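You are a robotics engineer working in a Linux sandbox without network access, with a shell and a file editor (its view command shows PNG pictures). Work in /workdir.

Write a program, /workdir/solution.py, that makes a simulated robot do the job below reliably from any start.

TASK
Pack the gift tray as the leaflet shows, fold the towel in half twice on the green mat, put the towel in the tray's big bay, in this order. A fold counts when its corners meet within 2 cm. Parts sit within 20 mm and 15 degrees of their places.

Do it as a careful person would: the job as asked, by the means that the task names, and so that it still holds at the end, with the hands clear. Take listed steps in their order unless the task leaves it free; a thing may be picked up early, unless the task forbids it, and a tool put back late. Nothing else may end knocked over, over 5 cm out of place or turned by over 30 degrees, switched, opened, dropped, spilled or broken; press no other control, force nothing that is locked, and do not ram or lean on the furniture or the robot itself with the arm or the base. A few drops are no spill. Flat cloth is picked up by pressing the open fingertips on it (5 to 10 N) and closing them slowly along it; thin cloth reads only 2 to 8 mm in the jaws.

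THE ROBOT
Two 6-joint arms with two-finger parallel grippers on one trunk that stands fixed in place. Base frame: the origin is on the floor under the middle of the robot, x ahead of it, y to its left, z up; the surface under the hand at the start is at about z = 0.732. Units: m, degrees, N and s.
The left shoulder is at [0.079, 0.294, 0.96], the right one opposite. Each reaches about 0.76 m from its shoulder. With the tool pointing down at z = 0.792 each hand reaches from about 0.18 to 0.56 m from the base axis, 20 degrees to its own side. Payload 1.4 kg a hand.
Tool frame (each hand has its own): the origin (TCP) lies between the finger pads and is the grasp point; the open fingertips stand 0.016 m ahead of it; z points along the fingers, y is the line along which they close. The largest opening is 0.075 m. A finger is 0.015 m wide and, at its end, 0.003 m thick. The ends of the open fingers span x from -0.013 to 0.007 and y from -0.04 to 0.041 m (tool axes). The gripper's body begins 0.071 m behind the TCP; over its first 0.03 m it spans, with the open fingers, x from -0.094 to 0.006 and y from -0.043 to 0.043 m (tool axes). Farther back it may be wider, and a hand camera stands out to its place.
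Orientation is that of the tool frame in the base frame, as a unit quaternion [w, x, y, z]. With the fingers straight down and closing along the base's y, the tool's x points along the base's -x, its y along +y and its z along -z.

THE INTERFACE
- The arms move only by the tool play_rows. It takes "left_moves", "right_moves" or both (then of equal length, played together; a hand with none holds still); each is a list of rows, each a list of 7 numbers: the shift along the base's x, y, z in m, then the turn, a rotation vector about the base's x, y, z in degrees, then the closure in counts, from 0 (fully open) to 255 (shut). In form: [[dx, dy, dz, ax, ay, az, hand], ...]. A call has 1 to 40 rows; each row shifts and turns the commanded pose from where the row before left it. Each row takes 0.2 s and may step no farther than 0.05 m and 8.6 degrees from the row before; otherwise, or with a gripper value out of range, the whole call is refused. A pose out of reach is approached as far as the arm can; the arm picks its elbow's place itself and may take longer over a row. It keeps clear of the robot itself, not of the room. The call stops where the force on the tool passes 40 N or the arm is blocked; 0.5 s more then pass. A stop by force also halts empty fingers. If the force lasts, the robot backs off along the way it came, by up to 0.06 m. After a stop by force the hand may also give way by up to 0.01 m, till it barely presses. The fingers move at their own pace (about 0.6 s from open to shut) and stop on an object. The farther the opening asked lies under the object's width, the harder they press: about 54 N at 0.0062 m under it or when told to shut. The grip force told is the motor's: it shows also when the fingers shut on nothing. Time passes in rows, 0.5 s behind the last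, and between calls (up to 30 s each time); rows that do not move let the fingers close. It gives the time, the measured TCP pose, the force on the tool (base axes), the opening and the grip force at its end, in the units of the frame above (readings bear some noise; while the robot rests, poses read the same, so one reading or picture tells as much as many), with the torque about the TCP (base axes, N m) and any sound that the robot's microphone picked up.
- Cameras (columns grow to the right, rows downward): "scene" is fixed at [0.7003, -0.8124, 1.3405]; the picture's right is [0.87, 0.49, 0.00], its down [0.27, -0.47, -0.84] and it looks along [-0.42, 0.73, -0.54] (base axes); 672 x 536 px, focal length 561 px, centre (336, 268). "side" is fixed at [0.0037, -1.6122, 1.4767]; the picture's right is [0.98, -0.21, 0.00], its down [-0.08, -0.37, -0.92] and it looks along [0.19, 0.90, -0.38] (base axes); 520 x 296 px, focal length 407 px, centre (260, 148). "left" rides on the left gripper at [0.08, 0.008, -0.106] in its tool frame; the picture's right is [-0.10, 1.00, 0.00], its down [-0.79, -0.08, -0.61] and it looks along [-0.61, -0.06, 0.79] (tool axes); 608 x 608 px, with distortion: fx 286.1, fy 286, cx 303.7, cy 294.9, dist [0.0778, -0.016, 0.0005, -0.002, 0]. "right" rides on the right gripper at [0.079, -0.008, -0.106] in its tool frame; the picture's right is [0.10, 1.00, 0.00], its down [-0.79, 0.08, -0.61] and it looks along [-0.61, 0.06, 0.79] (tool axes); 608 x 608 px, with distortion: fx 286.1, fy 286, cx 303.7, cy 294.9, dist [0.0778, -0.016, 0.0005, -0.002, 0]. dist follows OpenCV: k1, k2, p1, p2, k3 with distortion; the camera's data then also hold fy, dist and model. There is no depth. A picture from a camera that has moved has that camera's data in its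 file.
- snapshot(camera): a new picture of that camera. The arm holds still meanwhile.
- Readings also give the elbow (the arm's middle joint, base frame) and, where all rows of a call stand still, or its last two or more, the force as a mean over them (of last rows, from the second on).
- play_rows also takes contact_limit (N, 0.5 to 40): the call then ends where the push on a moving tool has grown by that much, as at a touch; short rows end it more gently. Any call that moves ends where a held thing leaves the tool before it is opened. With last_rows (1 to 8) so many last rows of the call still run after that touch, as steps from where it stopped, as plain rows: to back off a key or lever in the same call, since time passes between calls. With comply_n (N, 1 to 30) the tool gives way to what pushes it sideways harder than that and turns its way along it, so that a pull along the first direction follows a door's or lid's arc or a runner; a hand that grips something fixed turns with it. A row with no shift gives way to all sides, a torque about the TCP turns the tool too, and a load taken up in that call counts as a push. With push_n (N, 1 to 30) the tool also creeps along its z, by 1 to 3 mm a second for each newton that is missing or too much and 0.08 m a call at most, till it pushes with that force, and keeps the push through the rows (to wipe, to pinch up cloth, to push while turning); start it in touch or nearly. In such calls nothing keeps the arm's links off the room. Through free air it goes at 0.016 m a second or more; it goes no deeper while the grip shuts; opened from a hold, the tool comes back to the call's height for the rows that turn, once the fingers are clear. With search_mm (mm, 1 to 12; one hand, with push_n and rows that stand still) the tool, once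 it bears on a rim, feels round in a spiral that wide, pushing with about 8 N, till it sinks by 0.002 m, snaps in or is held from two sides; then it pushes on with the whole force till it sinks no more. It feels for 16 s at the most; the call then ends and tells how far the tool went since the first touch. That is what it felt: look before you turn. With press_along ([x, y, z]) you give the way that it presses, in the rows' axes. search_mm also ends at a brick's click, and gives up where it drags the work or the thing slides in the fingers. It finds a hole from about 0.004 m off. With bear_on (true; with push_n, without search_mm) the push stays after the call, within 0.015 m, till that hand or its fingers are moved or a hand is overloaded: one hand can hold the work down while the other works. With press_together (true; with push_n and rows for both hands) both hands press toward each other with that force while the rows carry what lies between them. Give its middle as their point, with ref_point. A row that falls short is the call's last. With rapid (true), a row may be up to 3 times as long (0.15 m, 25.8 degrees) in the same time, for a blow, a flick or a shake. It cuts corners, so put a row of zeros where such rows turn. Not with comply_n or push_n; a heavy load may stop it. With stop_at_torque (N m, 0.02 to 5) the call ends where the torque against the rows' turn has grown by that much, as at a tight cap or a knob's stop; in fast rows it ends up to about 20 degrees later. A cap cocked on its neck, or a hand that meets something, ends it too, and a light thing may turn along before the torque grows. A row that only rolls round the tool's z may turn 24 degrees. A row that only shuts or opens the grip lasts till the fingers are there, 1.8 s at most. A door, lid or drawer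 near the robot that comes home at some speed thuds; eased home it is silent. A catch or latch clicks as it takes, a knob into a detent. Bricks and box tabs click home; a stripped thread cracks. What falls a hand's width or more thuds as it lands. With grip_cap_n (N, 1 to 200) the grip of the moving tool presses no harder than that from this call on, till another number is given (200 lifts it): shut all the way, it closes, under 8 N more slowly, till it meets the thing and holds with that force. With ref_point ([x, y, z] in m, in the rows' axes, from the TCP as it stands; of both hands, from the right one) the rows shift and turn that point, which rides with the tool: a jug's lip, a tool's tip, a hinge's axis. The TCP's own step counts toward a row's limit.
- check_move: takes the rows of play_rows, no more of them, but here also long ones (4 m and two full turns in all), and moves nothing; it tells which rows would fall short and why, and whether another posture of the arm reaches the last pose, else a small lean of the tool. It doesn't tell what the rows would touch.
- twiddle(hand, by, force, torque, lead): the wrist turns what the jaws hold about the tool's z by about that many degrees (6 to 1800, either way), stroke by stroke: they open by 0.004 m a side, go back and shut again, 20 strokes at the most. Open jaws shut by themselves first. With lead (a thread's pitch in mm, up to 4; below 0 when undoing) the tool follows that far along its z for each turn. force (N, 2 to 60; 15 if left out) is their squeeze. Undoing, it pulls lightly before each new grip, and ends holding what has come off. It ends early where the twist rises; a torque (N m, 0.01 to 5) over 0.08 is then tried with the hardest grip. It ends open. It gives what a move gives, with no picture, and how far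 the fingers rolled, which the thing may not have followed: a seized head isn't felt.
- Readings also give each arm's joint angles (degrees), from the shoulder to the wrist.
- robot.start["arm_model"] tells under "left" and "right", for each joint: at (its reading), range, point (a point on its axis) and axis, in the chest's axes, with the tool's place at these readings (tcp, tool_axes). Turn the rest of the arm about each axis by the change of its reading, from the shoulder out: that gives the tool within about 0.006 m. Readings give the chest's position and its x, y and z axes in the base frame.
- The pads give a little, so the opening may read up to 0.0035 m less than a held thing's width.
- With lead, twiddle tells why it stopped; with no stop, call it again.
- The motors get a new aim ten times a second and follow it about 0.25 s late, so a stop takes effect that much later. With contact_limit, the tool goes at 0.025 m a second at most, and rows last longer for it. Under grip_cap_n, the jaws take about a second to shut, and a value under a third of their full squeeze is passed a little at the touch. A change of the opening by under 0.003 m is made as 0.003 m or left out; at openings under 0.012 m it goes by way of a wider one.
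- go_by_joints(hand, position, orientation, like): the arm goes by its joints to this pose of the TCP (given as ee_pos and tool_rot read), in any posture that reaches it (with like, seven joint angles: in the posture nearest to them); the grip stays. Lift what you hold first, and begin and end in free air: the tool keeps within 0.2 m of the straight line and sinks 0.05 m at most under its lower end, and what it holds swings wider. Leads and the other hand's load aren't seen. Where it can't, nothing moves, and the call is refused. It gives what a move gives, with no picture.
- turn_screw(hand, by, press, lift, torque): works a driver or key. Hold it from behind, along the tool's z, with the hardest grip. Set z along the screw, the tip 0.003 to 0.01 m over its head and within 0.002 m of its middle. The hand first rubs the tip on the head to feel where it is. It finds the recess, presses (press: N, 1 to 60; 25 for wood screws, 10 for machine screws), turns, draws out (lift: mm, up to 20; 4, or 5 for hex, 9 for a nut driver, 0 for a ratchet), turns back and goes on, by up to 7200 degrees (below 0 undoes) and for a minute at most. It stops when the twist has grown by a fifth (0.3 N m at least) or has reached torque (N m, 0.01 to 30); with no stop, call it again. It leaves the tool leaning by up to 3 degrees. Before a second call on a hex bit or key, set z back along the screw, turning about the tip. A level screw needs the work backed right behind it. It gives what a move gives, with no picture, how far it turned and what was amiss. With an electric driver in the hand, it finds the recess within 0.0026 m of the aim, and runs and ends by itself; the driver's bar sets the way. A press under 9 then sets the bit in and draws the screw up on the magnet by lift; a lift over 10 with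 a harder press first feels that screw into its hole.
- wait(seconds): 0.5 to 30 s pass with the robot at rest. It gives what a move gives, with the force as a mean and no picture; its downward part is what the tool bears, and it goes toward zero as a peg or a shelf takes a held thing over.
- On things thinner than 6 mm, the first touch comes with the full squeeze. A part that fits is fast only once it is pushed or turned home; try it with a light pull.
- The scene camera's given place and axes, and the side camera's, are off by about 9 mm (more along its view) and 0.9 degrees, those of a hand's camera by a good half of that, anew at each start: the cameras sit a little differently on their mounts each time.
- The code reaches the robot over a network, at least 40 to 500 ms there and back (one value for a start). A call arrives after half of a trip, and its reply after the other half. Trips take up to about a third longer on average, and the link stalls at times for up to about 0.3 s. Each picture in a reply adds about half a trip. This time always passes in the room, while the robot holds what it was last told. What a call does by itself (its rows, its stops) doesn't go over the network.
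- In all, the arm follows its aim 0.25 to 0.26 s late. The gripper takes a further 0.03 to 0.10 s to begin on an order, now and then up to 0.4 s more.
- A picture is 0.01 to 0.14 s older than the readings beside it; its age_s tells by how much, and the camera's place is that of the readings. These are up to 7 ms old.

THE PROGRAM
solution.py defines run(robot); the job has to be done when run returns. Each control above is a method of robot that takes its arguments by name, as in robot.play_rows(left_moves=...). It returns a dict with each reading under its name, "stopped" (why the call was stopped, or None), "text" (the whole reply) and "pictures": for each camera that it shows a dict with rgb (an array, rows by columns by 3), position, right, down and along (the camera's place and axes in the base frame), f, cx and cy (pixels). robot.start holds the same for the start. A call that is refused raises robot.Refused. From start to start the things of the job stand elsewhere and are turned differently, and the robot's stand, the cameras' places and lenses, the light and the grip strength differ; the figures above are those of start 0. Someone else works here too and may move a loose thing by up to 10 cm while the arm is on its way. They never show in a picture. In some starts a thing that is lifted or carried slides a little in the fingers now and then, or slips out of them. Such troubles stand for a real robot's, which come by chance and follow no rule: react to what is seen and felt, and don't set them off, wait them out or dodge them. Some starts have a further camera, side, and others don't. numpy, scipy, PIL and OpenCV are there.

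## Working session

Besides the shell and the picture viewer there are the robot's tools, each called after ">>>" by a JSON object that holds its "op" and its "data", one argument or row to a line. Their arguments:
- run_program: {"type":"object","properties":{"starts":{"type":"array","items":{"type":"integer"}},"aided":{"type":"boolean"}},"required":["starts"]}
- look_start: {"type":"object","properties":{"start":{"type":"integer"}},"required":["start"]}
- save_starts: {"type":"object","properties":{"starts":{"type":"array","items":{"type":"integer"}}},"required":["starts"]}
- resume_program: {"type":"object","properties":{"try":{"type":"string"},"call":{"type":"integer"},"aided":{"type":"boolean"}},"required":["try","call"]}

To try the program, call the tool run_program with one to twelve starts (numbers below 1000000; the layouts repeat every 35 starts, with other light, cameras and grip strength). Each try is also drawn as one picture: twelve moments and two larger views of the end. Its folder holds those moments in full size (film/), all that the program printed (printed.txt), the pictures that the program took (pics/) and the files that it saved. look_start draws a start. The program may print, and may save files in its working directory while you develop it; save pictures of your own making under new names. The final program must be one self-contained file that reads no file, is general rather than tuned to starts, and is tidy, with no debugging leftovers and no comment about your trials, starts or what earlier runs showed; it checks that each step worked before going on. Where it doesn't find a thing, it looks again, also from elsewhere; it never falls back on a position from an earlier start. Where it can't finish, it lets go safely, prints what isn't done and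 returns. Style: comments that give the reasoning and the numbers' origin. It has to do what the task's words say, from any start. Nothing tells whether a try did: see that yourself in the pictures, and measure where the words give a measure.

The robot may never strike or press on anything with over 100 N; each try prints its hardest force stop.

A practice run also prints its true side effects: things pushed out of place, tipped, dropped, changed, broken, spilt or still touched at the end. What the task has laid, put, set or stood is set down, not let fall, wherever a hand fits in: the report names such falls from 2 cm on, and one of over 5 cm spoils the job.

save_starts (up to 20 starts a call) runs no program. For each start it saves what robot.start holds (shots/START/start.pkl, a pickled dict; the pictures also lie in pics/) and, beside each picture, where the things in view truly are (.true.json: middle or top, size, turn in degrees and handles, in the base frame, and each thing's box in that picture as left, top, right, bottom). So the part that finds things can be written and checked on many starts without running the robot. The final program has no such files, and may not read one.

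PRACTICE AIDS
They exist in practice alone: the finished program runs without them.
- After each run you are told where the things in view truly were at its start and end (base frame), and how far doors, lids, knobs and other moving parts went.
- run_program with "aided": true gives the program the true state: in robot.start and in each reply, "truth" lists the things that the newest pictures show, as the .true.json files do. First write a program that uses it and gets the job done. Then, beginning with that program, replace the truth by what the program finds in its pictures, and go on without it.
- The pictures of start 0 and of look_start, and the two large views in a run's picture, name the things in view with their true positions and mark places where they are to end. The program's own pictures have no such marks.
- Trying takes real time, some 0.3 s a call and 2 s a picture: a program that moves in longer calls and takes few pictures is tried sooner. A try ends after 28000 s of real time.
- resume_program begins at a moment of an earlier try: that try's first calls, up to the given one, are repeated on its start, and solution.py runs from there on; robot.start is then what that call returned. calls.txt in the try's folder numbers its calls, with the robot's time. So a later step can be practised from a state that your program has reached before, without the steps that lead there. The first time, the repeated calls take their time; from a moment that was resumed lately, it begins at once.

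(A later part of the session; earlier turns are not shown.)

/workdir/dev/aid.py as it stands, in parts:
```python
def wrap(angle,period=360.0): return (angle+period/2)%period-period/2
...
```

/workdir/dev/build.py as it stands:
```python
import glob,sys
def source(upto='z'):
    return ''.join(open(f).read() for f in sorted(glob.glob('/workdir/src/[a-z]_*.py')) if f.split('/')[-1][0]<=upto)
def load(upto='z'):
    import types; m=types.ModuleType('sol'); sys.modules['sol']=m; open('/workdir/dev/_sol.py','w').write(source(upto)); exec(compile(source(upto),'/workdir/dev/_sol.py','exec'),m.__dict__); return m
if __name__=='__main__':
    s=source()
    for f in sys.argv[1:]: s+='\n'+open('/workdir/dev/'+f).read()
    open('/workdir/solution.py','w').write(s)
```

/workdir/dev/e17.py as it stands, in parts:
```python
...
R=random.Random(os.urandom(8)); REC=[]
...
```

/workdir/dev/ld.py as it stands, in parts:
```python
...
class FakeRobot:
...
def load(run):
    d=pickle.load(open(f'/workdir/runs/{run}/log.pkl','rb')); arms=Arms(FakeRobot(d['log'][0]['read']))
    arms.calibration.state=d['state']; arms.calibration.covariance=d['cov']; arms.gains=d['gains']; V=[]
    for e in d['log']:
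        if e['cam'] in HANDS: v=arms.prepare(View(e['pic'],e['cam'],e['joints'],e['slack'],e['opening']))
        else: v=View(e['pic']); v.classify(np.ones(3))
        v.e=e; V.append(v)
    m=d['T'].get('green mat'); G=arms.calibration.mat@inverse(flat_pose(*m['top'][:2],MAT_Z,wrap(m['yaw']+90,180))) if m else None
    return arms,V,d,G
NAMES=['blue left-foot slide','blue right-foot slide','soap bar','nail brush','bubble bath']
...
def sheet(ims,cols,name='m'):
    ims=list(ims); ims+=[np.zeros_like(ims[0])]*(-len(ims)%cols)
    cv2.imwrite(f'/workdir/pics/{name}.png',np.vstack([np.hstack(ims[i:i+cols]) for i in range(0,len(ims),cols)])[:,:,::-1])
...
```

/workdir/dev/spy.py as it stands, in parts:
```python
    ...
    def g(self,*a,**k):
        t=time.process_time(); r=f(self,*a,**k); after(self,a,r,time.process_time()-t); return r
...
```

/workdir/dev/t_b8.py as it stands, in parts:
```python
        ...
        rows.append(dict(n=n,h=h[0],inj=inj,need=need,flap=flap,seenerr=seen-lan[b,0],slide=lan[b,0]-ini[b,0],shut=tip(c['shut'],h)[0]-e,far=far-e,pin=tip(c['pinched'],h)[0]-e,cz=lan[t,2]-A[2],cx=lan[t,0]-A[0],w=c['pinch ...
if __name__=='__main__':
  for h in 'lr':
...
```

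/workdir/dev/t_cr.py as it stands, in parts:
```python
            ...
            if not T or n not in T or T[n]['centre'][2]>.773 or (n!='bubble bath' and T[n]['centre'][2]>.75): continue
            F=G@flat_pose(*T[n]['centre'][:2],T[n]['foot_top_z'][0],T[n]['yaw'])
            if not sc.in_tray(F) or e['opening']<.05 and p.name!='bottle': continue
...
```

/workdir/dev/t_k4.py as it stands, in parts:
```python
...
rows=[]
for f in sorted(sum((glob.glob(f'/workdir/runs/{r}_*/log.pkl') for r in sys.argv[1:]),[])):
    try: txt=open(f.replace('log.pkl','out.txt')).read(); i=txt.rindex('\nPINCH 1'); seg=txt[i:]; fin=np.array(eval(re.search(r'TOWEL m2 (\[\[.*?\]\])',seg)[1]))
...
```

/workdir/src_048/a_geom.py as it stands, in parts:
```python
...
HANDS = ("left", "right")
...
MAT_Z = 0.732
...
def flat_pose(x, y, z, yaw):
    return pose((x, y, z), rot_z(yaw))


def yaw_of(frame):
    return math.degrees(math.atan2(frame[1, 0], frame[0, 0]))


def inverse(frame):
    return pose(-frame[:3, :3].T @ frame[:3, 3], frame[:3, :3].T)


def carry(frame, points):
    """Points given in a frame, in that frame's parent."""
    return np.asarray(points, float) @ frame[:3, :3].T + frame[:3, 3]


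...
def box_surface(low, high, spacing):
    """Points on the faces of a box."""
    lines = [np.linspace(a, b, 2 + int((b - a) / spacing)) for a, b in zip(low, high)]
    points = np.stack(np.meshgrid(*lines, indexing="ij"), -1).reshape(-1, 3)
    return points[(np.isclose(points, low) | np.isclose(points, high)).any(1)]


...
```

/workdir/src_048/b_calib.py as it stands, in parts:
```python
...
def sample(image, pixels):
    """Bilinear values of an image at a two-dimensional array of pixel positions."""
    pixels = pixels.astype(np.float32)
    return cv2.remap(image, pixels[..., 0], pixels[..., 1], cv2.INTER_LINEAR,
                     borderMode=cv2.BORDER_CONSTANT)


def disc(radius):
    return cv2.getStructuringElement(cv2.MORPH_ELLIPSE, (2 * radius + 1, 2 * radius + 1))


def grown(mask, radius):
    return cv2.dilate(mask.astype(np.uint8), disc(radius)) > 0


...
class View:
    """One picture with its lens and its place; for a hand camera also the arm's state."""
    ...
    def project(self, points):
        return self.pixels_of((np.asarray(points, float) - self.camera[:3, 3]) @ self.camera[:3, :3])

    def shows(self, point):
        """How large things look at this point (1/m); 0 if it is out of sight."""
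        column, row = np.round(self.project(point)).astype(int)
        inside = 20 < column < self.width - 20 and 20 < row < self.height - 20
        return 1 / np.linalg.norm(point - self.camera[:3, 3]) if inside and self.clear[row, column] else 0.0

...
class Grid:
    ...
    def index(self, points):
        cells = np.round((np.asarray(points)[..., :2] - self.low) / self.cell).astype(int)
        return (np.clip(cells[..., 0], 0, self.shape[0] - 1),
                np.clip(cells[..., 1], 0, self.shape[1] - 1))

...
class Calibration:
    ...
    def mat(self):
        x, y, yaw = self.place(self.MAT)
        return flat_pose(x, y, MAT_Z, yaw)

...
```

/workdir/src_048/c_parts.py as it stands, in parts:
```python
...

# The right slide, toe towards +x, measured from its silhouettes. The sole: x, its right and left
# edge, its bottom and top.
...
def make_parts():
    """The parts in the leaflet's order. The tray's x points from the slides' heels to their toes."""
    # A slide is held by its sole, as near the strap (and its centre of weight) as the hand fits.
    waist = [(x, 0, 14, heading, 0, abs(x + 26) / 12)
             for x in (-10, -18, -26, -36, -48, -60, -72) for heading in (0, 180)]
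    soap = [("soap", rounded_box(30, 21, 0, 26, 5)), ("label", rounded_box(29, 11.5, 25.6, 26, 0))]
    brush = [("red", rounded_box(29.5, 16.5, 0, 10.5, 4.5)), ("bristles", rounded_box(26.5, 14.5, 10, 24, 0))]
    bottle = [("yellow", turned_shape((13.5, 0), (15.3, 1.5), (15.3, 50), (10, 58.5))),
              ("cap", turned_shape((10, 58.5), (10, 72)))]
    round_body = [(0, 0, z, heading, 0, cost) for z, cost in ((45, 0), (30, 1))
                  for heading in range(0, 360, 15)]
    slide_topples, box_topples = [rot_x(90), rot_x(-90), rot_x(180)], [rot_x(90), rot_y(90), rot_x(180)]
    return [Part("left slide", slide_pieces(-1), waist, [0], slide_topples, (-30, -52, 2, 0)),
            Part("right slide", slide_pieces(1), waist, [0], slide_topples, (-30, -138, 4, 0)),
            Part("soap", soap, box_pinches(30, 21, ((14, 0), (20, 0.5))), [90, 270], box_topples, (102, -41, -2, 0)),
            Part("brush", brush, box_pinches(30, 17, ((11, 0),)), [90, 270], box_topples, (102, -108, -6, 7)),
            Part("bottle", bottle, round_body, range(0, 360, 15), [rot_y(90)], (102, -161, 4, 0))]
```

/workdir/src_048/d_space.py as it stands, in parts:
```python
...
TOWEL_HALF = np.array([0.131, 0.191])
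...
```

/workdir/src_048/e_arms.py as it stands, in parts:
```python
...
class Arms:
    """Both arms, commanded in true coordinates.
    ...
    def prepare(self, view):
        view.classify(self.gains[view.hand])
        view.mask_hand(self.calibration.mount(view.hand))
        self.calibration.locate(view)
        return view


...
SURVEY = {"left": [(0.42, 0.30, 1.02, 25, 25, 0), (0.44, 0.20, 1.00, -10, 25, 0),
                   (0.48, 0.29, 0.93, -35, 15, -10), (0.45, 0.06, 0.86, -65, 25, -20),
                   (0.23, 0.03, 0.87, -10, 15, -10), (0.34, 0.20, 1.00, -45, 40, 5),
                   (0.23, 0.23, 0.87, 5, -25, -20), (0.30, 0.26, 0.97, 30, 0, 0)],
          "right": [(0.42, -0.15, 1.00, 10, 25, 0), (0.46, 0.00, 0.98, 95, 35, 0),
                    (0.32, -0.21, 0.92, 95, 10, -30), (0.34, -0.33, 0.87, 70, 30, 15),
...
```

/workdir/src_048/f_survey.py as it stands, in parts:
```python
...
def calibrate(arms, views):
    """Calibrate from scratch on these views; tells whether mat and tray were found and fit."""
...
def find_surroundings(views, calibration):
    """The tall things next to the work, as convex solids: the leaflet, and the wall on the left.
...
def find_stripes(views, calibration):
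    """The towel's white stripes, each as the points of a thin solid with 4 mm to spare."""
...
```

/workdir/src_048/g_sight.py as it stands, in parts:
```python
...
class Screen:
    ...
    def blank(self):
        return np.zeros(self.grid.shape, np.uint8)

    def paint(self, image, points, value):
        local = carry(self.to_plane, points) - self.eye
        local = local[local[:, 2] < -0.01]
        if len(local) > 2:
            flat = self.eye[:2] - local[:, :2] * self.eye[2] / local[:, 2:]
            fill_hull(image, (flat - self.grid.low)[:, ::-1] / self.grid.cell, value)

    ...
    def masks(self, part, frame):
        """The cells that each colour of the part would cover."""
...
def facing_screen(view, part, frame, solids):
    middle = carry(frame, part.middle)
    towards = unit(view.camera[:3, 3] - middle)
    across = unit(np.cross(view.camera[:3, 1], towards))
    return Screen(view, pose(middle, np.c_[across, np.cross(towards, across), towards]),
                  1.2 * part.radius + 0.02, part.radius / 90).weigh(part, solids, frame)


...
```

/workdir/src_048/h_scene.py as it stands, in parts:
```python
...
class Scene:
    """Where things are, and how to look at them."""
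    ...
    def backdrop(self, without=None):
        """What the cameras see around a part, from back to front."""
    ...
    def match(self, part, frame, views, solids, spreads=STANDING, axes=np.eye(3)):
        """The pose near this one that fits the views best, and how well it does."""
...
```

```bash
cd /workdir/dev; cat > mk_bb.py <<'E'
# dataset: views with a slide resting on the towel (or held above it), with truth
from ld import *
import glob,sys
PN=['left slide','right slide','soap','brush','bottle']
os.makedirs('/workdir/bb',exist_ok=True)
for f in sorted(sum((glob.glob(f'/workdir/runs/{r}_*/log.pkl') for r in sys.argv[1:]),[])):
    run=f.split('/')[-2]
    d=pickle.load(open(f,'rb')); L=d['log']
    if not any(e.get('part') for e in L): continue
    try:
        arms=Arms(FakeRobot(L[0]['read'])); c=arms.calibration
        mk=lambda e: arms.prepare(View(e['pic'],e['cam'],e['joints'],e['slack'],e['opening']))
        ns=sum(map(len,SURVEY.values())); V=[mk(e) for e in L[:ns]]; ok=calibrate(arms,V); c=arms.calibration; sur=find_surroundings(V,c); stripes=find_stripes(V,c); T={}; R=[]
        for e in L[:ns]: T.update({t['name']:t for t in e['truth']})
        m=T['green mat']
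        for i,e in enumerate(L):
            T.update({t['name']:t for t in e['truth']})
            if e['cam'] not in HANDS or 'camera' not in e: continue
            if 'towel' in e: break
            c.state=e['state'].copy()
            G=c.mat@inverse(flat_pose(*m['top'][:2],MAT_Z,wrap(m['yaw']+90,180)))
            P={p:(G@flat_pose(*T[n]['centre'][:2],T[n]['foot_top_z'][0],T[n]['yaw']+(90 if 'slide' in n else 0)),T[n]['tilt'],T[n]['centre'][2]) for p,n in zip(PN,NAMES) if n in T}
            v=mk(e); v.camera=e['camera']
            on=[p for p in PN[:2] if (np.abs(carry(inverse(c.mat),P[p][0][:3,3])[:2])<TOWEL_HALF).all() and v.shows(P[p][0][:3,3]) and NAMES[PN.index(p)] in [t['name'] for t in e['truth']]]
            if on: R.append(dict(n=e['n'],pic=e['pic'],hand=e['cam'],joints=e['joints'],slack=e['slack'],opening=e['opening'],camera=e['camera'],tool=e['tool'],state=e['state'],P=P,part=on[0],kind=e.get('kind'),prior=e['poses'][on[0]],G=G))
        pickle.dump(dict(R=R,gains=arms.gains,sur=sur,stripes=stripes,read=L[0]['read'],cov=c.covariance),open(f'/workdir/bb/{run}.pkl','wb')); print(run,ok,len(R),flush=True)
    except Exception as x: print(run,'ERR',repr(x)[:80])
E
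nproc; (python3 mk_bb.py 048 044 > /tmp/a.txt &  python3 mk_bb.py 043 042 > /tmp/b.txt; wait); cat /tmp/a.txt /tmp/b.txt | tr '\n' ';'
```

```text
2
044_start10 ERR NameError("name 'wrap' is not defined");044_start12 ERR NameError("name 'wrap' is not defined");044_start13 ERR NameError("name 'wrap' is not defined");044_start24 ERR NameError("name 'wrap' is not defined");044_start25 ERR NameError("name 'wrap' is not defined");044_start26 ERR NameError("name 'wrap' is not defined");044_start39 ERR NameError("name 'wrap' is not defined");044_start9 ERR NameError("name 'wrap' is not defined");048_start1068 ERR NameError("name 'wrap' is not defined");042_start0 ERR NameError("name 'wrap' is not defined");042_start1 ERR NameError("name 'wrap' is not defined");042_start11 ERR NameError("name 'wrap' is not defined");042_start2 ERR NameError("name 'wrap' is not defined");042_start3 ERR NameError("name 'wrap' is not defined");042_start33 ERR NameError("name 'wrap' is not defined");042_start34 ERR NameError("name 'wrap' is not defined");042_start8 ERR NameError("name 'wrap' is not defined");043_start11 ERR NameError("name 'wrap' is not defined");043_start33 ERR NameError("name 'wrap' is not defined");043_start34 ERR NameError("name 'wrap' is not defined");043_start36 ERR NameError("name 'wrap' is not defined");043_start4 ERR NameError("name 'wrap' is not defined");043_start5 ERR NameError("name 'wrap' is not defined");043_start6 ERR NameError("name 'wrap' is not defined");043_start7 ERR NameError("name 'wrap' is not defined");
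```

```bash
cd /workdir/dev; cat >> ld.py <<'E'
def wrap(angle,period=360.0): return (angle+period/2)%period-period/2
E
(python3 mk_bb.py 048 044 032 031 > /tmp/a.txt &  python3 mk_bb.py 043 042 030 027 > /tmp/b.txt; wait); cat /tmp/a.txt /tmp/b.txt | tr '\n' ';'; du -sh ../bb
```

```text
031_start10 True 0;031_start14 True 11;031_start15 True 10;031_start16 True 12;031_start17 True 11;031_start19 True 10;031_start20 True 10;031_start21 True 11;031_start23 True 10;032_start10 True 13;032_start21 True 10;032_start22 True 11;032_start25 True 12;032_start27 True 11;032_start28 True 10;032_start29 True 10;032_start30 True 11;032_start32 True 13;044_start10 True 12;044_start12 True 11;044_start13 True 10;044_start24 True 11;044_start25 True 14;044_start26 True 10;044_start39 True 11;044_start9 True 11;048_start1068 True 45;042_start0 True 11;042_start1 True 11;042_start11 True 12;042_start2 True 11;042_start3 True 11;042_start33 True 34;042_start34 True 14;042_start8 True 12;043_start11 True 11;043_start33 True 34;043_start34 True 12;043_start36 True 12;043_start4 True 10;043_start5 True 10;043_start6 True 10;043_start7 True 11;601M	../bb
```

```bash
cd /workdir/dev; cat > bb.py <<'E'
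from ld import *
import glob,sys,sol
BB=sorted(f.split('/')[-1][:-4] for f in glob.glob('/workdir/bb/*.pkl'))
class Run:
    def __init__(s,run):
        s.name=run; d=pickle.load(open(f'/workdir/bb/{run}.pkl','rb')); s.R=d['R']; s.arms=Arms(FakeRobot(d['read'])); s.arms.gains=d['gains']; s.arms.calibration.covariance=d['cov']
        s.scene=Scene(s.arms); s.scene.surroundings=d['sur']; s.scene.stripes=d['stripes']; s.parts={p.name:p for p in s.scene.parts}
    def view(s,k):
        r=s.R[k]; s.arms.calibration.state=r['state'].copy(); v=s.arms.prepare(View(r['pic'],r['hand'],r['joints'],r['slack'],r['opening'])); v.camera,v.tool,v.r=r['camera'],r['tool'],r
        for n,(F,_,_) in r['P'].items(): s.parts[n].pose=F
        return v,s.parts[r['part']]
    def resting(s): return [k for k,r in enumerate(s.R) if r['kind']!='held' and r['P'][r['part']][1]<3 and r['P'][r['part']][2]<.771]
def err(part,F,T): return np.r_[(carry(F,part.middle)-carry(T,part.middle))[:2]*1e3,yaw_of(inverse(T)@F)]
def pane(sc,part,F,im,size=250,extra=None):
    im=cv2.resize(im,(size,size),interpolation=cv2.INTER_AREA)
    for G,col in((F,(255,0,0)),(extra,(255,255,0))):
      if G is not None:
        for m in sc.masks(part,G):
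            for c in cv2.findContours(cv2.resize(m.astype(np.uint8),(size,size),interpolation=cv2.INTER_LINEAR),cv2.RETR_LIST,cv2.CHAIN_APPROX_NONE)[0]: cv2.polylines(im,[c],True,col,1)
    return np.ascontiguousarray(im.transpose(1,0,2))
def rgb_on(sc,v):
    fr=inverse(sc.to_plane); return sample(v.rgb,v.project(sc.grid.points@fr[:3,:2].T+fr[:3,3]))
def ev(sc):
    E=np.max(sc.evidence,axis=0); im=np.dstack([128-100*E,128+100*E,128+0*E]).astype(np.uint8); im[~sc.clear]=30; return im
if __name__=='__main__':
    ims=[]
    for a in sys.argv[1:]:
        run,idx=a.split(':'); D=Run(run); ks=D.resting()
        for k in map(int,idx.split(',')):
            v,p=D.view(ks[k]); sc=facing_screen(v,p,p.pose,D.scene.backdrop(p)); m=D.scene.match(p,p.pose,[v],D.scene.backdrop(p))
            a,b=pane(sc,p,None,rgb_on(sc,v)),pane(sc,p,p.pose,ev(sc),extra=m.pose)
            cv2.putText(b,'%d %s'%(v.r['n'],err(p,m.pose,p.pose).round()),(3,14),0,.5,(255,255,0),1); ims+=[a,b]
    sheet(ims,6)
E
python3 bb.py 048_start1068:0,1,2,3,4,5,6,7,8,9,10,11
```

```text
(no output)
```

View /workdir/pics/m.png

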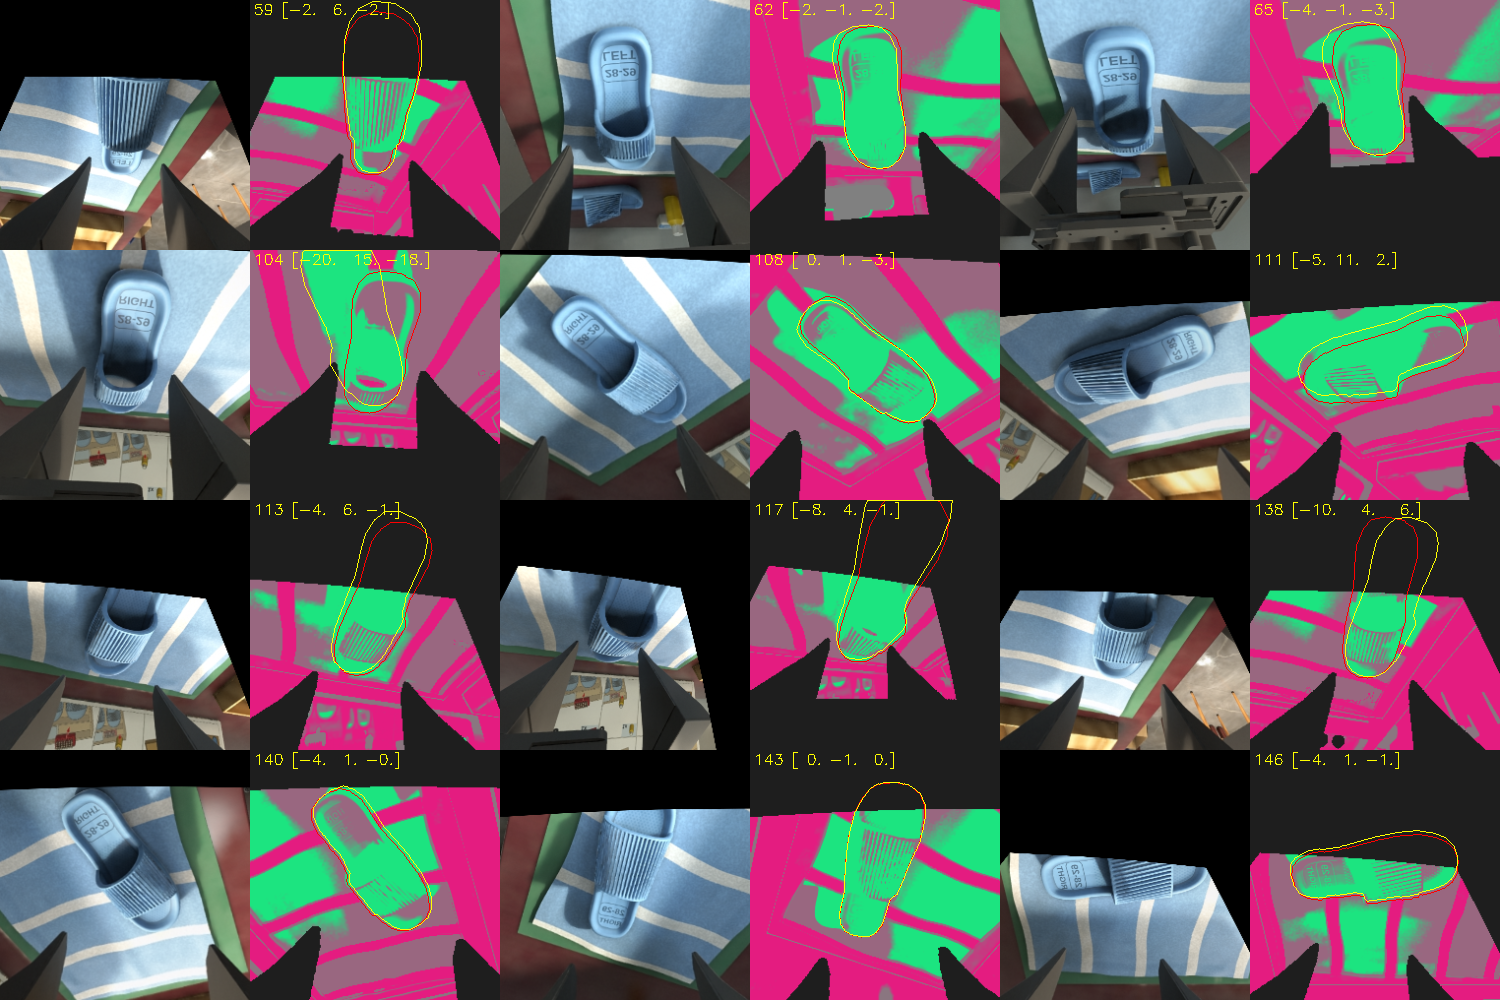

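```bash
cd /workdir; cat src/c_parts.py; grep -n "def find_stripes" -A22 src/f_survey.py
```

```text
# ---------------------------------------------------------------------------------------------
# The parts: shapes (mm), grips, and their places as the leaflet shows them
# ---------------------------------------------------------------------------------------------

def rounded_box(half_x, half_y, low, high, radius):
    directions = unit(np.array([d for d in itertools.product((0, 1), repeat=3) if any(d)], float))
    corner = np.array([half_x, half_y, (high - low) / 2]) - radius + radius * directions
    return np.vstack([corner * signs for signs in itertools.product((-1, 1), repeat=3)]) + (
        0, 0, (low + high) / 2)


def turned_shape(*profile):
    """A body of revolution from (radius, height) pairs."""
    angles = np.radians(np.arange(0, 360, 15))
    return np.vstack([np.c_[r * np.cos(angles), r * np.sin(angles), np.full(len(angles), z)]
                      for r, z in profile])


# The right slide, toe towards +x, measured from its silhouettes. The sole: x, its right and left
# edge, its bottom and top.
SOLE = np.array([(-94.5, -7, 7, 2, 26), (-91, -17.5, 18, 1, 26), (-84, -24, 24, 0, 25),
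                 (-72, -28.5, 28.5, 0, 23), (-55, -29, 29, 0, 21.5), (-35, -29, 28.5, 0, 21),
                 (-15, -32, 30.5, 0, 21), (10, -35.5, 35, 0, 21), (33, -37, 38, 0, 21),
                 (55, -36, 38, 0, 22.5), (70, -32, 35, 0.5, 24), (82, -26, 30, 2.5, 26),
                 (90, -17, 22.5, 4, 27.5), (94.5, -3.5, 11.5, 4.5, 28.5)])
# Its side: share of its height, and how far it is drawn in there.
SOLE_SIDE = np.array([(0, 4), (0.2, 1.5), (0.5, 0), (0.8, 0.5), (1, 4)])
# The strap's rear and front arch: x and y of the right foot, of the left foot, x and z of the top.
STRAP = np.array([(-14, -30, -11, 31, -12, 61), (54, -32, 51, 37, 42, 41)])


def slide_pieces(side):
    pieces = []
    for rows in (SOLE[:6], SOLE[5:8], SOLE[7:]):       # the waist is hollow, each stretch convex
        pieces.append(np.array([(x * (1 - inset / 94.5), y, low + share * (high - low))
                                for x, right, left, low, high in rows for share, inset in SOLE_SIDE
                                for y in (right + inset * (left - right) / 56,
                                          left - inset * (left - right) / 56)]))
    across = (1 - np.cos(np.radians(np.arange(0, 181, 15)))) / 2
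    rise = np.sin(np.radians(np.arange(0, 181, 15)))
    arches = []
    for x0, y0, x1, y1, top_x, top_z in STRAP:
        xs = x0 + (x1 - x0) * across
        arches.append(np.c_[xs + (top_x - (x0 + x1) / 2) * rise, y0 + (y1 - y0) * across,
                            20 + (top_z - 20) * rise ** 0.8])
    return [("foam", piece * (1, side, 1)) for piece in pieces + [np.vstack(arches)]]


PINCH = np.array([0.0, 0.0, 0.010])       # 6 to 8 mm from the fingertip, whichever way it is tilted
WIDEST_GRIP = 0.069
# A hand that cannot stand square to a part takes it askew; the closing jaws then turn the part.
SKEWS, SKEW_COST = (0, -12, 12, -24, 24), 0.5
TILTS = 120      # the grips of one pinch, 3 degrees apart


class Part:
    """A thing to be packed: convex pieces of one colour each, listed from the bottom up.

    A pinch is (x, y, z, heading of the hand, skew, cost). `turns` are the turns about the vertical
    that leave the part looking as the leaflet shows it, `topples` the ways it may fall over.
    `place` is its x and y in the tray, how far along y from there it is best let down, and how
    far along y it is then pushed to leave room for the next part.
    """

    def __init__(self, name, pieces, pinches, turns, topples, place):
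        self.name, self.turns, self.topples = name, turns, topples
        self.pieces = [(colour, corners * 1e-3) for colour, corners in pieces]
        self.corners = np.vstack([corners for _, corners in self.pieces])
        self.middle = (self.corners.min(0) + self.corners.max(0)) / 2
        self.radius = np.linalg.norm(self.corners - self.middle, axis=1).max()
        self.colours = list(dict.fromkeys(colour for colour, _ in pieces))
        self.soft, self.round = "foam" in self.colours, len(turns) > 2
        self.place, self.aim = np.array([place[:2], (place[0], place[1] + place[2])]) * 1e-3
        self.nudge = place[3] * 1e-3
        self.faces = [spatial.ConvexHull(corners).equations for _, corners in self.pieces]
        cloud = box_surface(self.corners.min(0), self.corners.max(0), 0.012)
        self.surface = np.unique(self.corners[spatial.cKDTree(self.corners).query(cloud)[1]], axis=0)
        # A grip is the tool's pose in the part's frame: a pinch, with the hand turned by any
        # angle about the line along which it closes.
        tilts = np.array([pose(-axes @ PINCH, axes) for axes in (tool_axes(0, 3 * k) for k in range(TILTS))])
        self.grips = np.vstack([flat_pose(x * 1e-3, y * 1e-3, z * 1e-3, heading + skew) @ tilts
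                                for x, y, z, heading, skew, _ in pinches])
        self.grip_costs = np.repeat([cost + abs(skew) * SKEW_COST for *_, skew, cost in pinches], TILTS)
        # For each grip, the one that it ends as once the jaws have turned the part square.
        square = [pinches.index((*pinch[:4], 0, pinch[5])) for pinch in pinches]
        self.holds = (np.array(square)[:, None] * TILTS + np.arange(TILTS)).ravel()
        self.pose = None         # None while it is not known where the part lies
        self.hint = None         # then, about where it was last
        self.false_alarms = 0    # how often it was missed in a picture and found in its old place

    def solids(self, frame=None):
        return [carry(self.pose if frame is None else frame, corners) for _, corners in self.pieces]

    def lose(self):
        self.pose, self.hint = None, carry(self.pose, self.middle)

    def is_near(self, frame, distance, angle):
        """Whether the part lies as in this frame, or turned so that it looks the same."""
        gaps = [gap(self.pose, frame @ flat_pose(0, 0, 0, turn - self.turns[0])) for turn in self.turns]
        return any(d < distance and a < angle for d, a in gaps)

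    @functools.lru_cache(maxsize=None)
    def width(self, grip):
        """The opening at which the pads meet the part; infinite if more than the pads would."""
        tool = self.grips[grip]
        body, pads = carry(tool, GRIPPER_POINTS), carry(tool, hand_points(0.0)[len(GRIPPER_POINTS):] * (1, 0, 1))
        extent = 0.0
        for faces in self.faces:
            if (body @ faces[:, :3].T + faces[:, 3]).max(1).min() < 0.002:
                return math.inf
            # Where the lines through the pads, along which they close, enter and leave the piece.
            slopes = faces[:, :3] @ tool[:3, 1] + 1e-9
            cuts = -(pads @ faces[:, :3].T + faces[:, 3]) / slopes
            low, high = cuts[:, slopes < 0].max(1), cuts[:, slopes > 0].min(1)
            extent = max(extent, np.max(np.maximum(-low, high), where=low < high, initial=0.0))
        return 2 * extent if 2 * extent <= WIDEST_GRIP else math.inf


def box_pinches(half_x, half_y, heights):
    """Across the length or the width, at the middle or, to reach further, nearer one end."""
    pinches = []
    for heading, along in ((0, half_x), (90, half_y), (180, half_x), (270, half_y)):
        for share, (z, cost), skew in itertools.product((0, 0.35, 0.65), heights, SKEWS):
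            x, y, _ = rot_z(heading) @ (-share * along, 0, 0)
            pinches.append((x, y, z, heading, skew, cost + 5 * share))
    return pinches


def make_parts():
    """The parts in the leaflet's order. The tray's x points from the slides' heels to their toes."""
    # A slide is held by its sole, as near the strap (and its centre of weight) as the hand fits.
    waist = [(x, 0, 14, heading, 0, abs(x + 26) / 12)
             for x in (-10, -18, -26, -36, -48, -60, -72) for heading in (0, 180)]
    soap = [("soap", rounded_box(30, 21, 0, 26, 5)), ("label", rounded_box(29, 11.5, 25.6, 26, 0))]
    brush = [("red", rounded_box(29.5, 16.5, 0, 10.5, 4.5)), ("bristles", rounded_box(26.5, 14.5, 10, 24, 0))]
    bottle = [("yellow", turned_shape((13.5, 0), (15.3, 1.5), (15.3, 50), (10, 58.5))),
              ("cap", turned_shape((10, 58.5), (10, 72)))]
    round_body = [(0, 0, z, heading, 0, cost) for z, cost in ((45, 0), (30, 1))
                  for heading in range(0, 360, 15)]
    slide_topples, box_topples = [rot_x(90), rot_x(-90), rot_x(180)], [rot_x(90), rot_y(90), rot_x(180)]
    return [Part("left slide", slide_pieces(-1), waist, [0], slide_topples, (-30, -52, 2, 0)),
            Part("right slide", slide_pieces(1), waist, [0], slide_topples, (-30, -138, 4, 0)),
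            Part("soap", soap, box_pinches(30, 21, ((14, 0), (20, 0.5))), [90, 270], box_topples, (102, -41, -2, 0)),
            Part("brush", brush, box_pinches(30, 17, ((11, 0),)), [90, 270], box_topples, (102, -108, -6, 7)),
            Part("bottle", bottle, round_body, range(0, 360, 15), [rot_y(90)], (102, -161, 4, 0))]
92:def find_stripes(views, calibration):
93-    """The towel's white stripes, each as the points of a thin solid with 4 mm to spare."""
94-    grid = Grid(calibration.mat[:2, 3] - 0.25, calibration.mat[:2, 3] + 0.25, 0.002)
95-    white = grid.gather(views, TOWEL_Z, lambda view: 1.0 - 2 * (view.green | view.blue | view.table)) > 0
96-    white &= (np.abs(grid.local(calibration.mat)) < MAT_HALF).all(-1)
97-    labels, count = ndimage.label(grown(opened(white, 1), 2))
98-    stripes = [grid.points[labels == k + 1] for k in range(count)]
99-    return [np.vstack([np.c_[points, np.full(len(points), z)] for z in (MAT_Z, MAT_Z + 0.003)])
100-            for points in stripes if len(points) > 200]
101-
102-
103-def survey(arms):
104-    """Look around and calibrate. Returns the views."""
105-    arms.follow({"right": joint_line(arms.joints["right"], PARKED["right"])})
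106-    arms.follow({"left": joint_line(arms.joints["left"], PARKED["left"])})
107-    views = look_around(arms, SURVEY)
108-    if not calibrate(arms, views):
109-        # Look again, from a little higher and with the hands turned.
110-        views = look_around(arms, {hand: [(x, y, z + 0.02, heading - 10, tilt, bank)
111-                                          for x, y, z, heading, tilt, bank in SURVEY[hand]]
112-                                   for hand in HANDS})
113-        if not calibrate(arms, views):
114-            raise Trouble("the mat and the tray were not found")
```

```bash
cd /workdir/dev; cat > t_bb0.py <<'E'
from bb import *
ims=[]
for run in BB[1::2][:24]:
    D=Run(run); ks=[k for k in D.resting()]
    if len(ks)<2: continue
    v,p=D.view(ks[1]); sc=facing_screen(v,p,p.pose,D.scene.backdrop(p))
    a=pane(sc,p,None,rgb_on(sc,v),200); b=pane(sc,p,p.pose,ev(sc),200); cv2.putText(b,run[:3]+run[9:],(3,14),0,.5,(255,255,0),1); ims+=[a,b]
sheet(ims,8)
E
python3 t_bb0.py
```

```text
(no output)
```

View /workdir/pics/m.png

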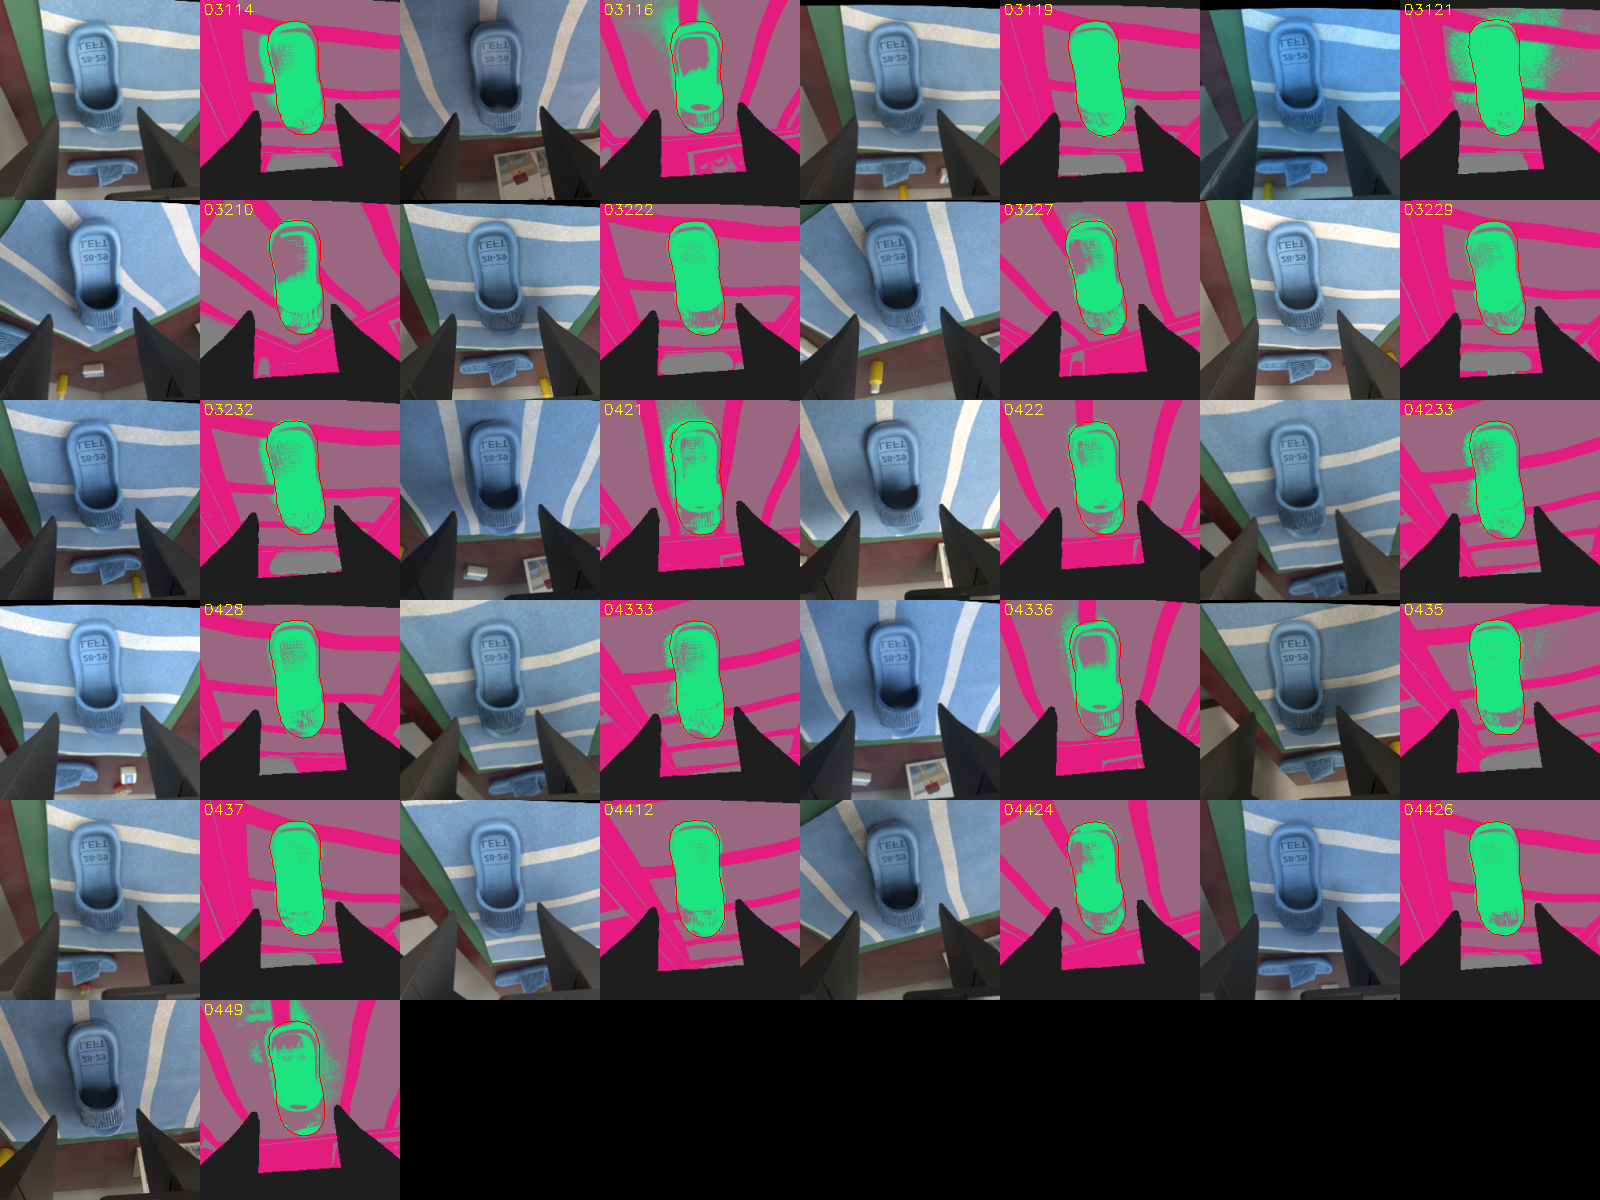

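```bash
cd /workdir/dev; cat > t_bb1.py <<'E'
from bb import *
ims=[]
for run,idx in (('048_start1068',(1,3,4,5,9,10)),('031_start21',(1,2,4)),('031_start16',(1,2)),('044_start9',(1,4)),('044_start26',(1,4)),('042_start1',(1,))):
    D=Run(run); ks=D.resting()
    for k in idx:
        v,p=D.view(ks[k]); sc=facing_screen(v,p,p.pose,D.scene.backdrop(p)); fr=inverse(sc.to_plane); px=v.project(sc.grid.points@fr[:3,:2].T+fr[:3,3])
        B=sample(v.brightness,px); M=sc.masks(p,p.pose)[0]; ins=cv2.erode(np.uint8(M),disc(3))>0
        on=sc.blank(); sc.paint(on,carry(D.arms.calibration.mat,box_surface((*-TOWEL_HALF+.012,0),(*TOWEL_HALF-.012,.003),.02)),1)
        out=~grown(M,3)&(on>0)
        blue=-(sc.hues.sum(-1))
        im=np.zeros((250,250,3),np.float32)
        for c,m in((0,out),(1,ins)):
            m=m&sc.clear; H=np.histogram2d(blue[m],np.log(B[m]),250,((.0,.35),(4,6.8)))[0]; im[...,c]=np.clip(np.log1p(cv2.GaussianBlur(H,(0,0),.8)*4)*90,0,255)[::-1]
        im=im.astype(np.uint8); y=int(250-250*.163/.35); im[y,::3]=255
        a=pane(sc,p,None,rgb_on(sc,v),250); cv2.putText(im,run[:3]+run[9:],(3,14),0,.5,(255,255,0),1); ims+=[a,im]
sheet(ims,6)
E
python3 t_bb1.py
```

```text
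(no output)
```

View /workdir/pics/m.png

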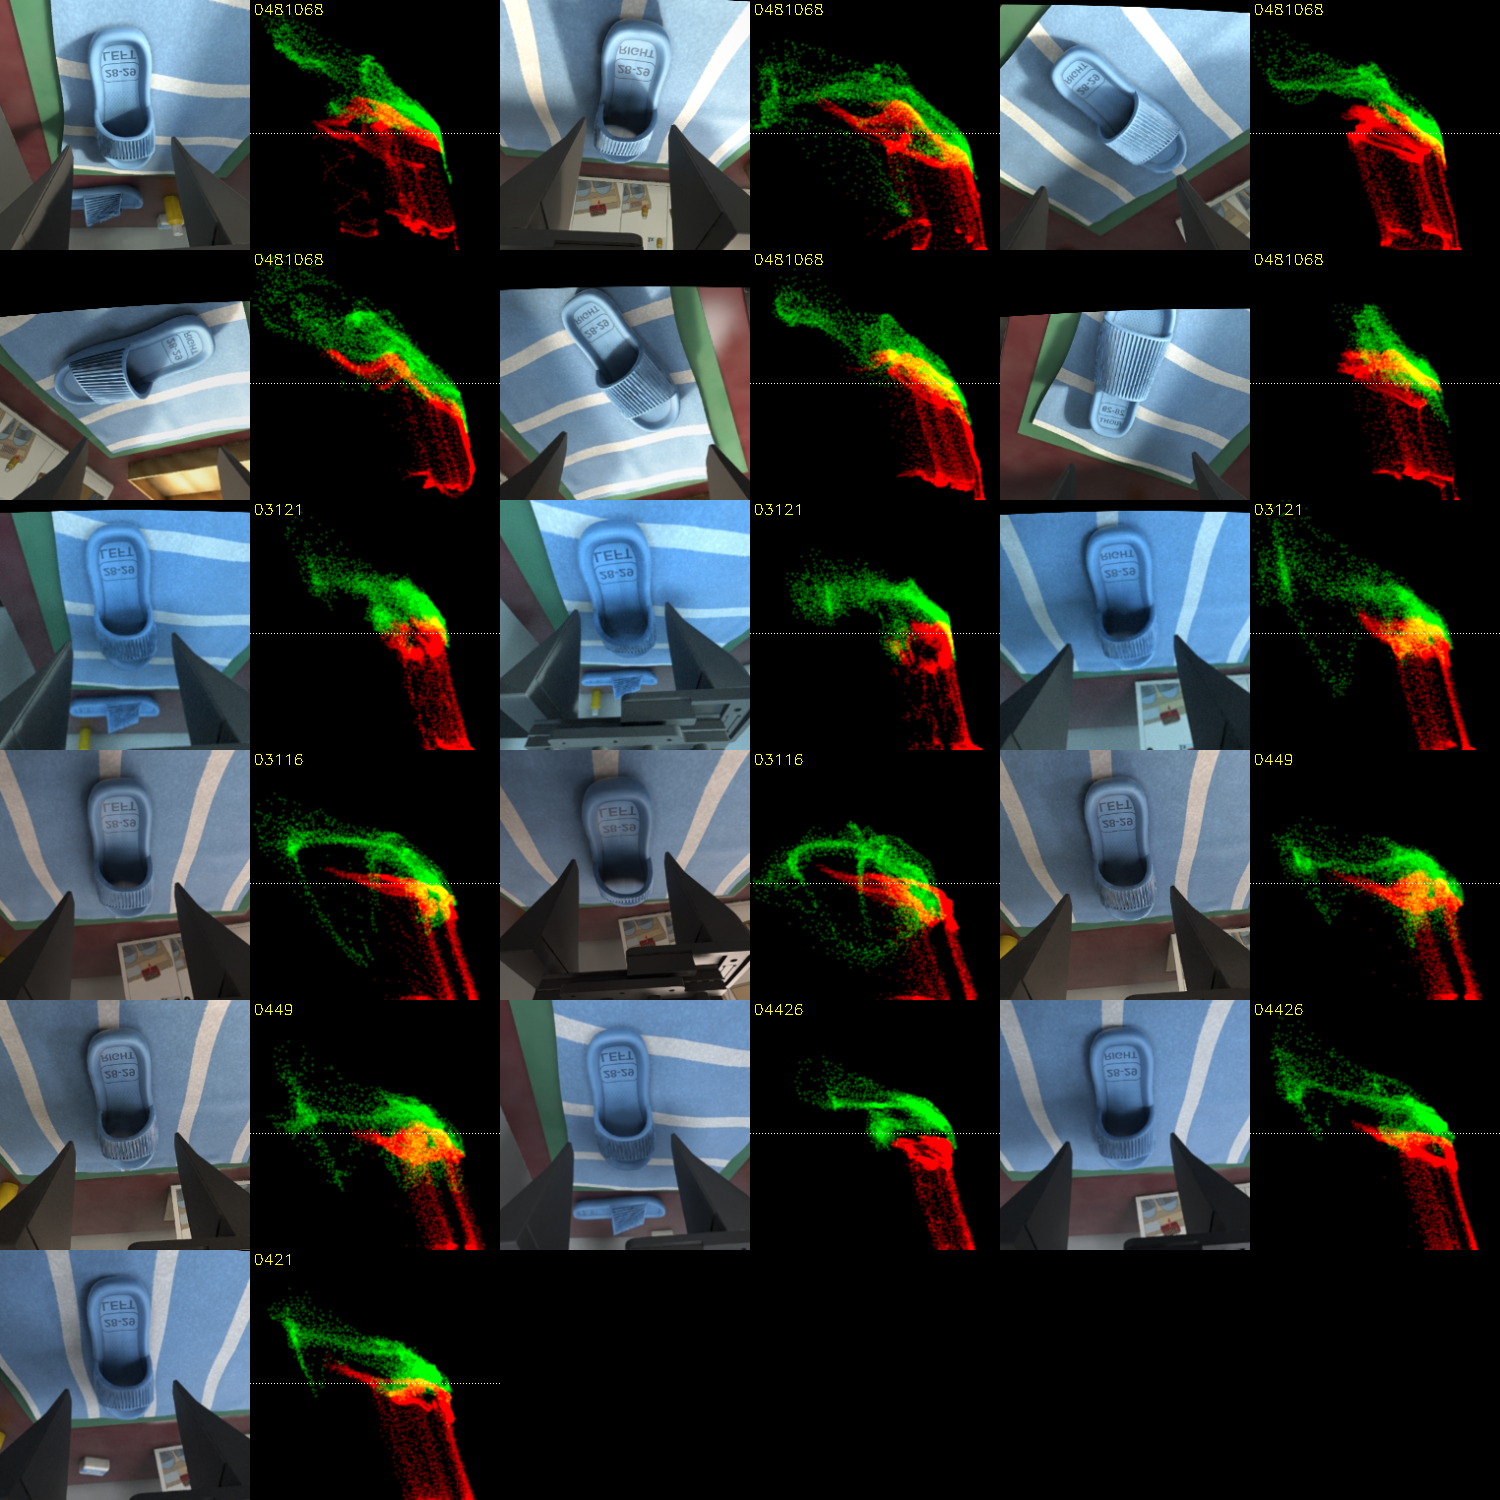

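```bash
cd /workdir/dev; cat > t_bb2.py <<'E'
from bb import *
ims=[]
for run,idx in (('048_start1068',(1,3,4,5,9,10)),('031_start21',(1,2)),('031_start16',(1,)),('044_start9',(1,)),('044_start26',(1,)),('042_start1',(1,))):
    D=Run(run); ks=D.resting()
    for k in idx:
        v,p=D.view(ks[k]); sc=facing_screen(v,p,p.pose,D.scene.backdrop(p)); fr=inverse(sc.to_plane); px=v.project(sc.grid.points@fr[:3,:2].T+fr[:3,3])
        L=np.log(v.brightness); g=lambda s:cv2.GaussianBlur(L,(0,0),s)
        A=sample(np.hypot(*np.gradient(g(1))),px)/.04; Bm=sample(np.abs(g(1)-g(3)),px)/.04
        f=lambda X:np.dstack([np.uint8(np.clip(X,0,1)*255)]*3)
        ims+=[pane(sc,p,None,rgb_on(sc,v),250),pane(sc,p,p.pose,f(A),250),pane(sc,p,None,f(Bm),250)]
sheet(ims,6)
E
python3 t_bb2.py
```

```text
(no output)
```

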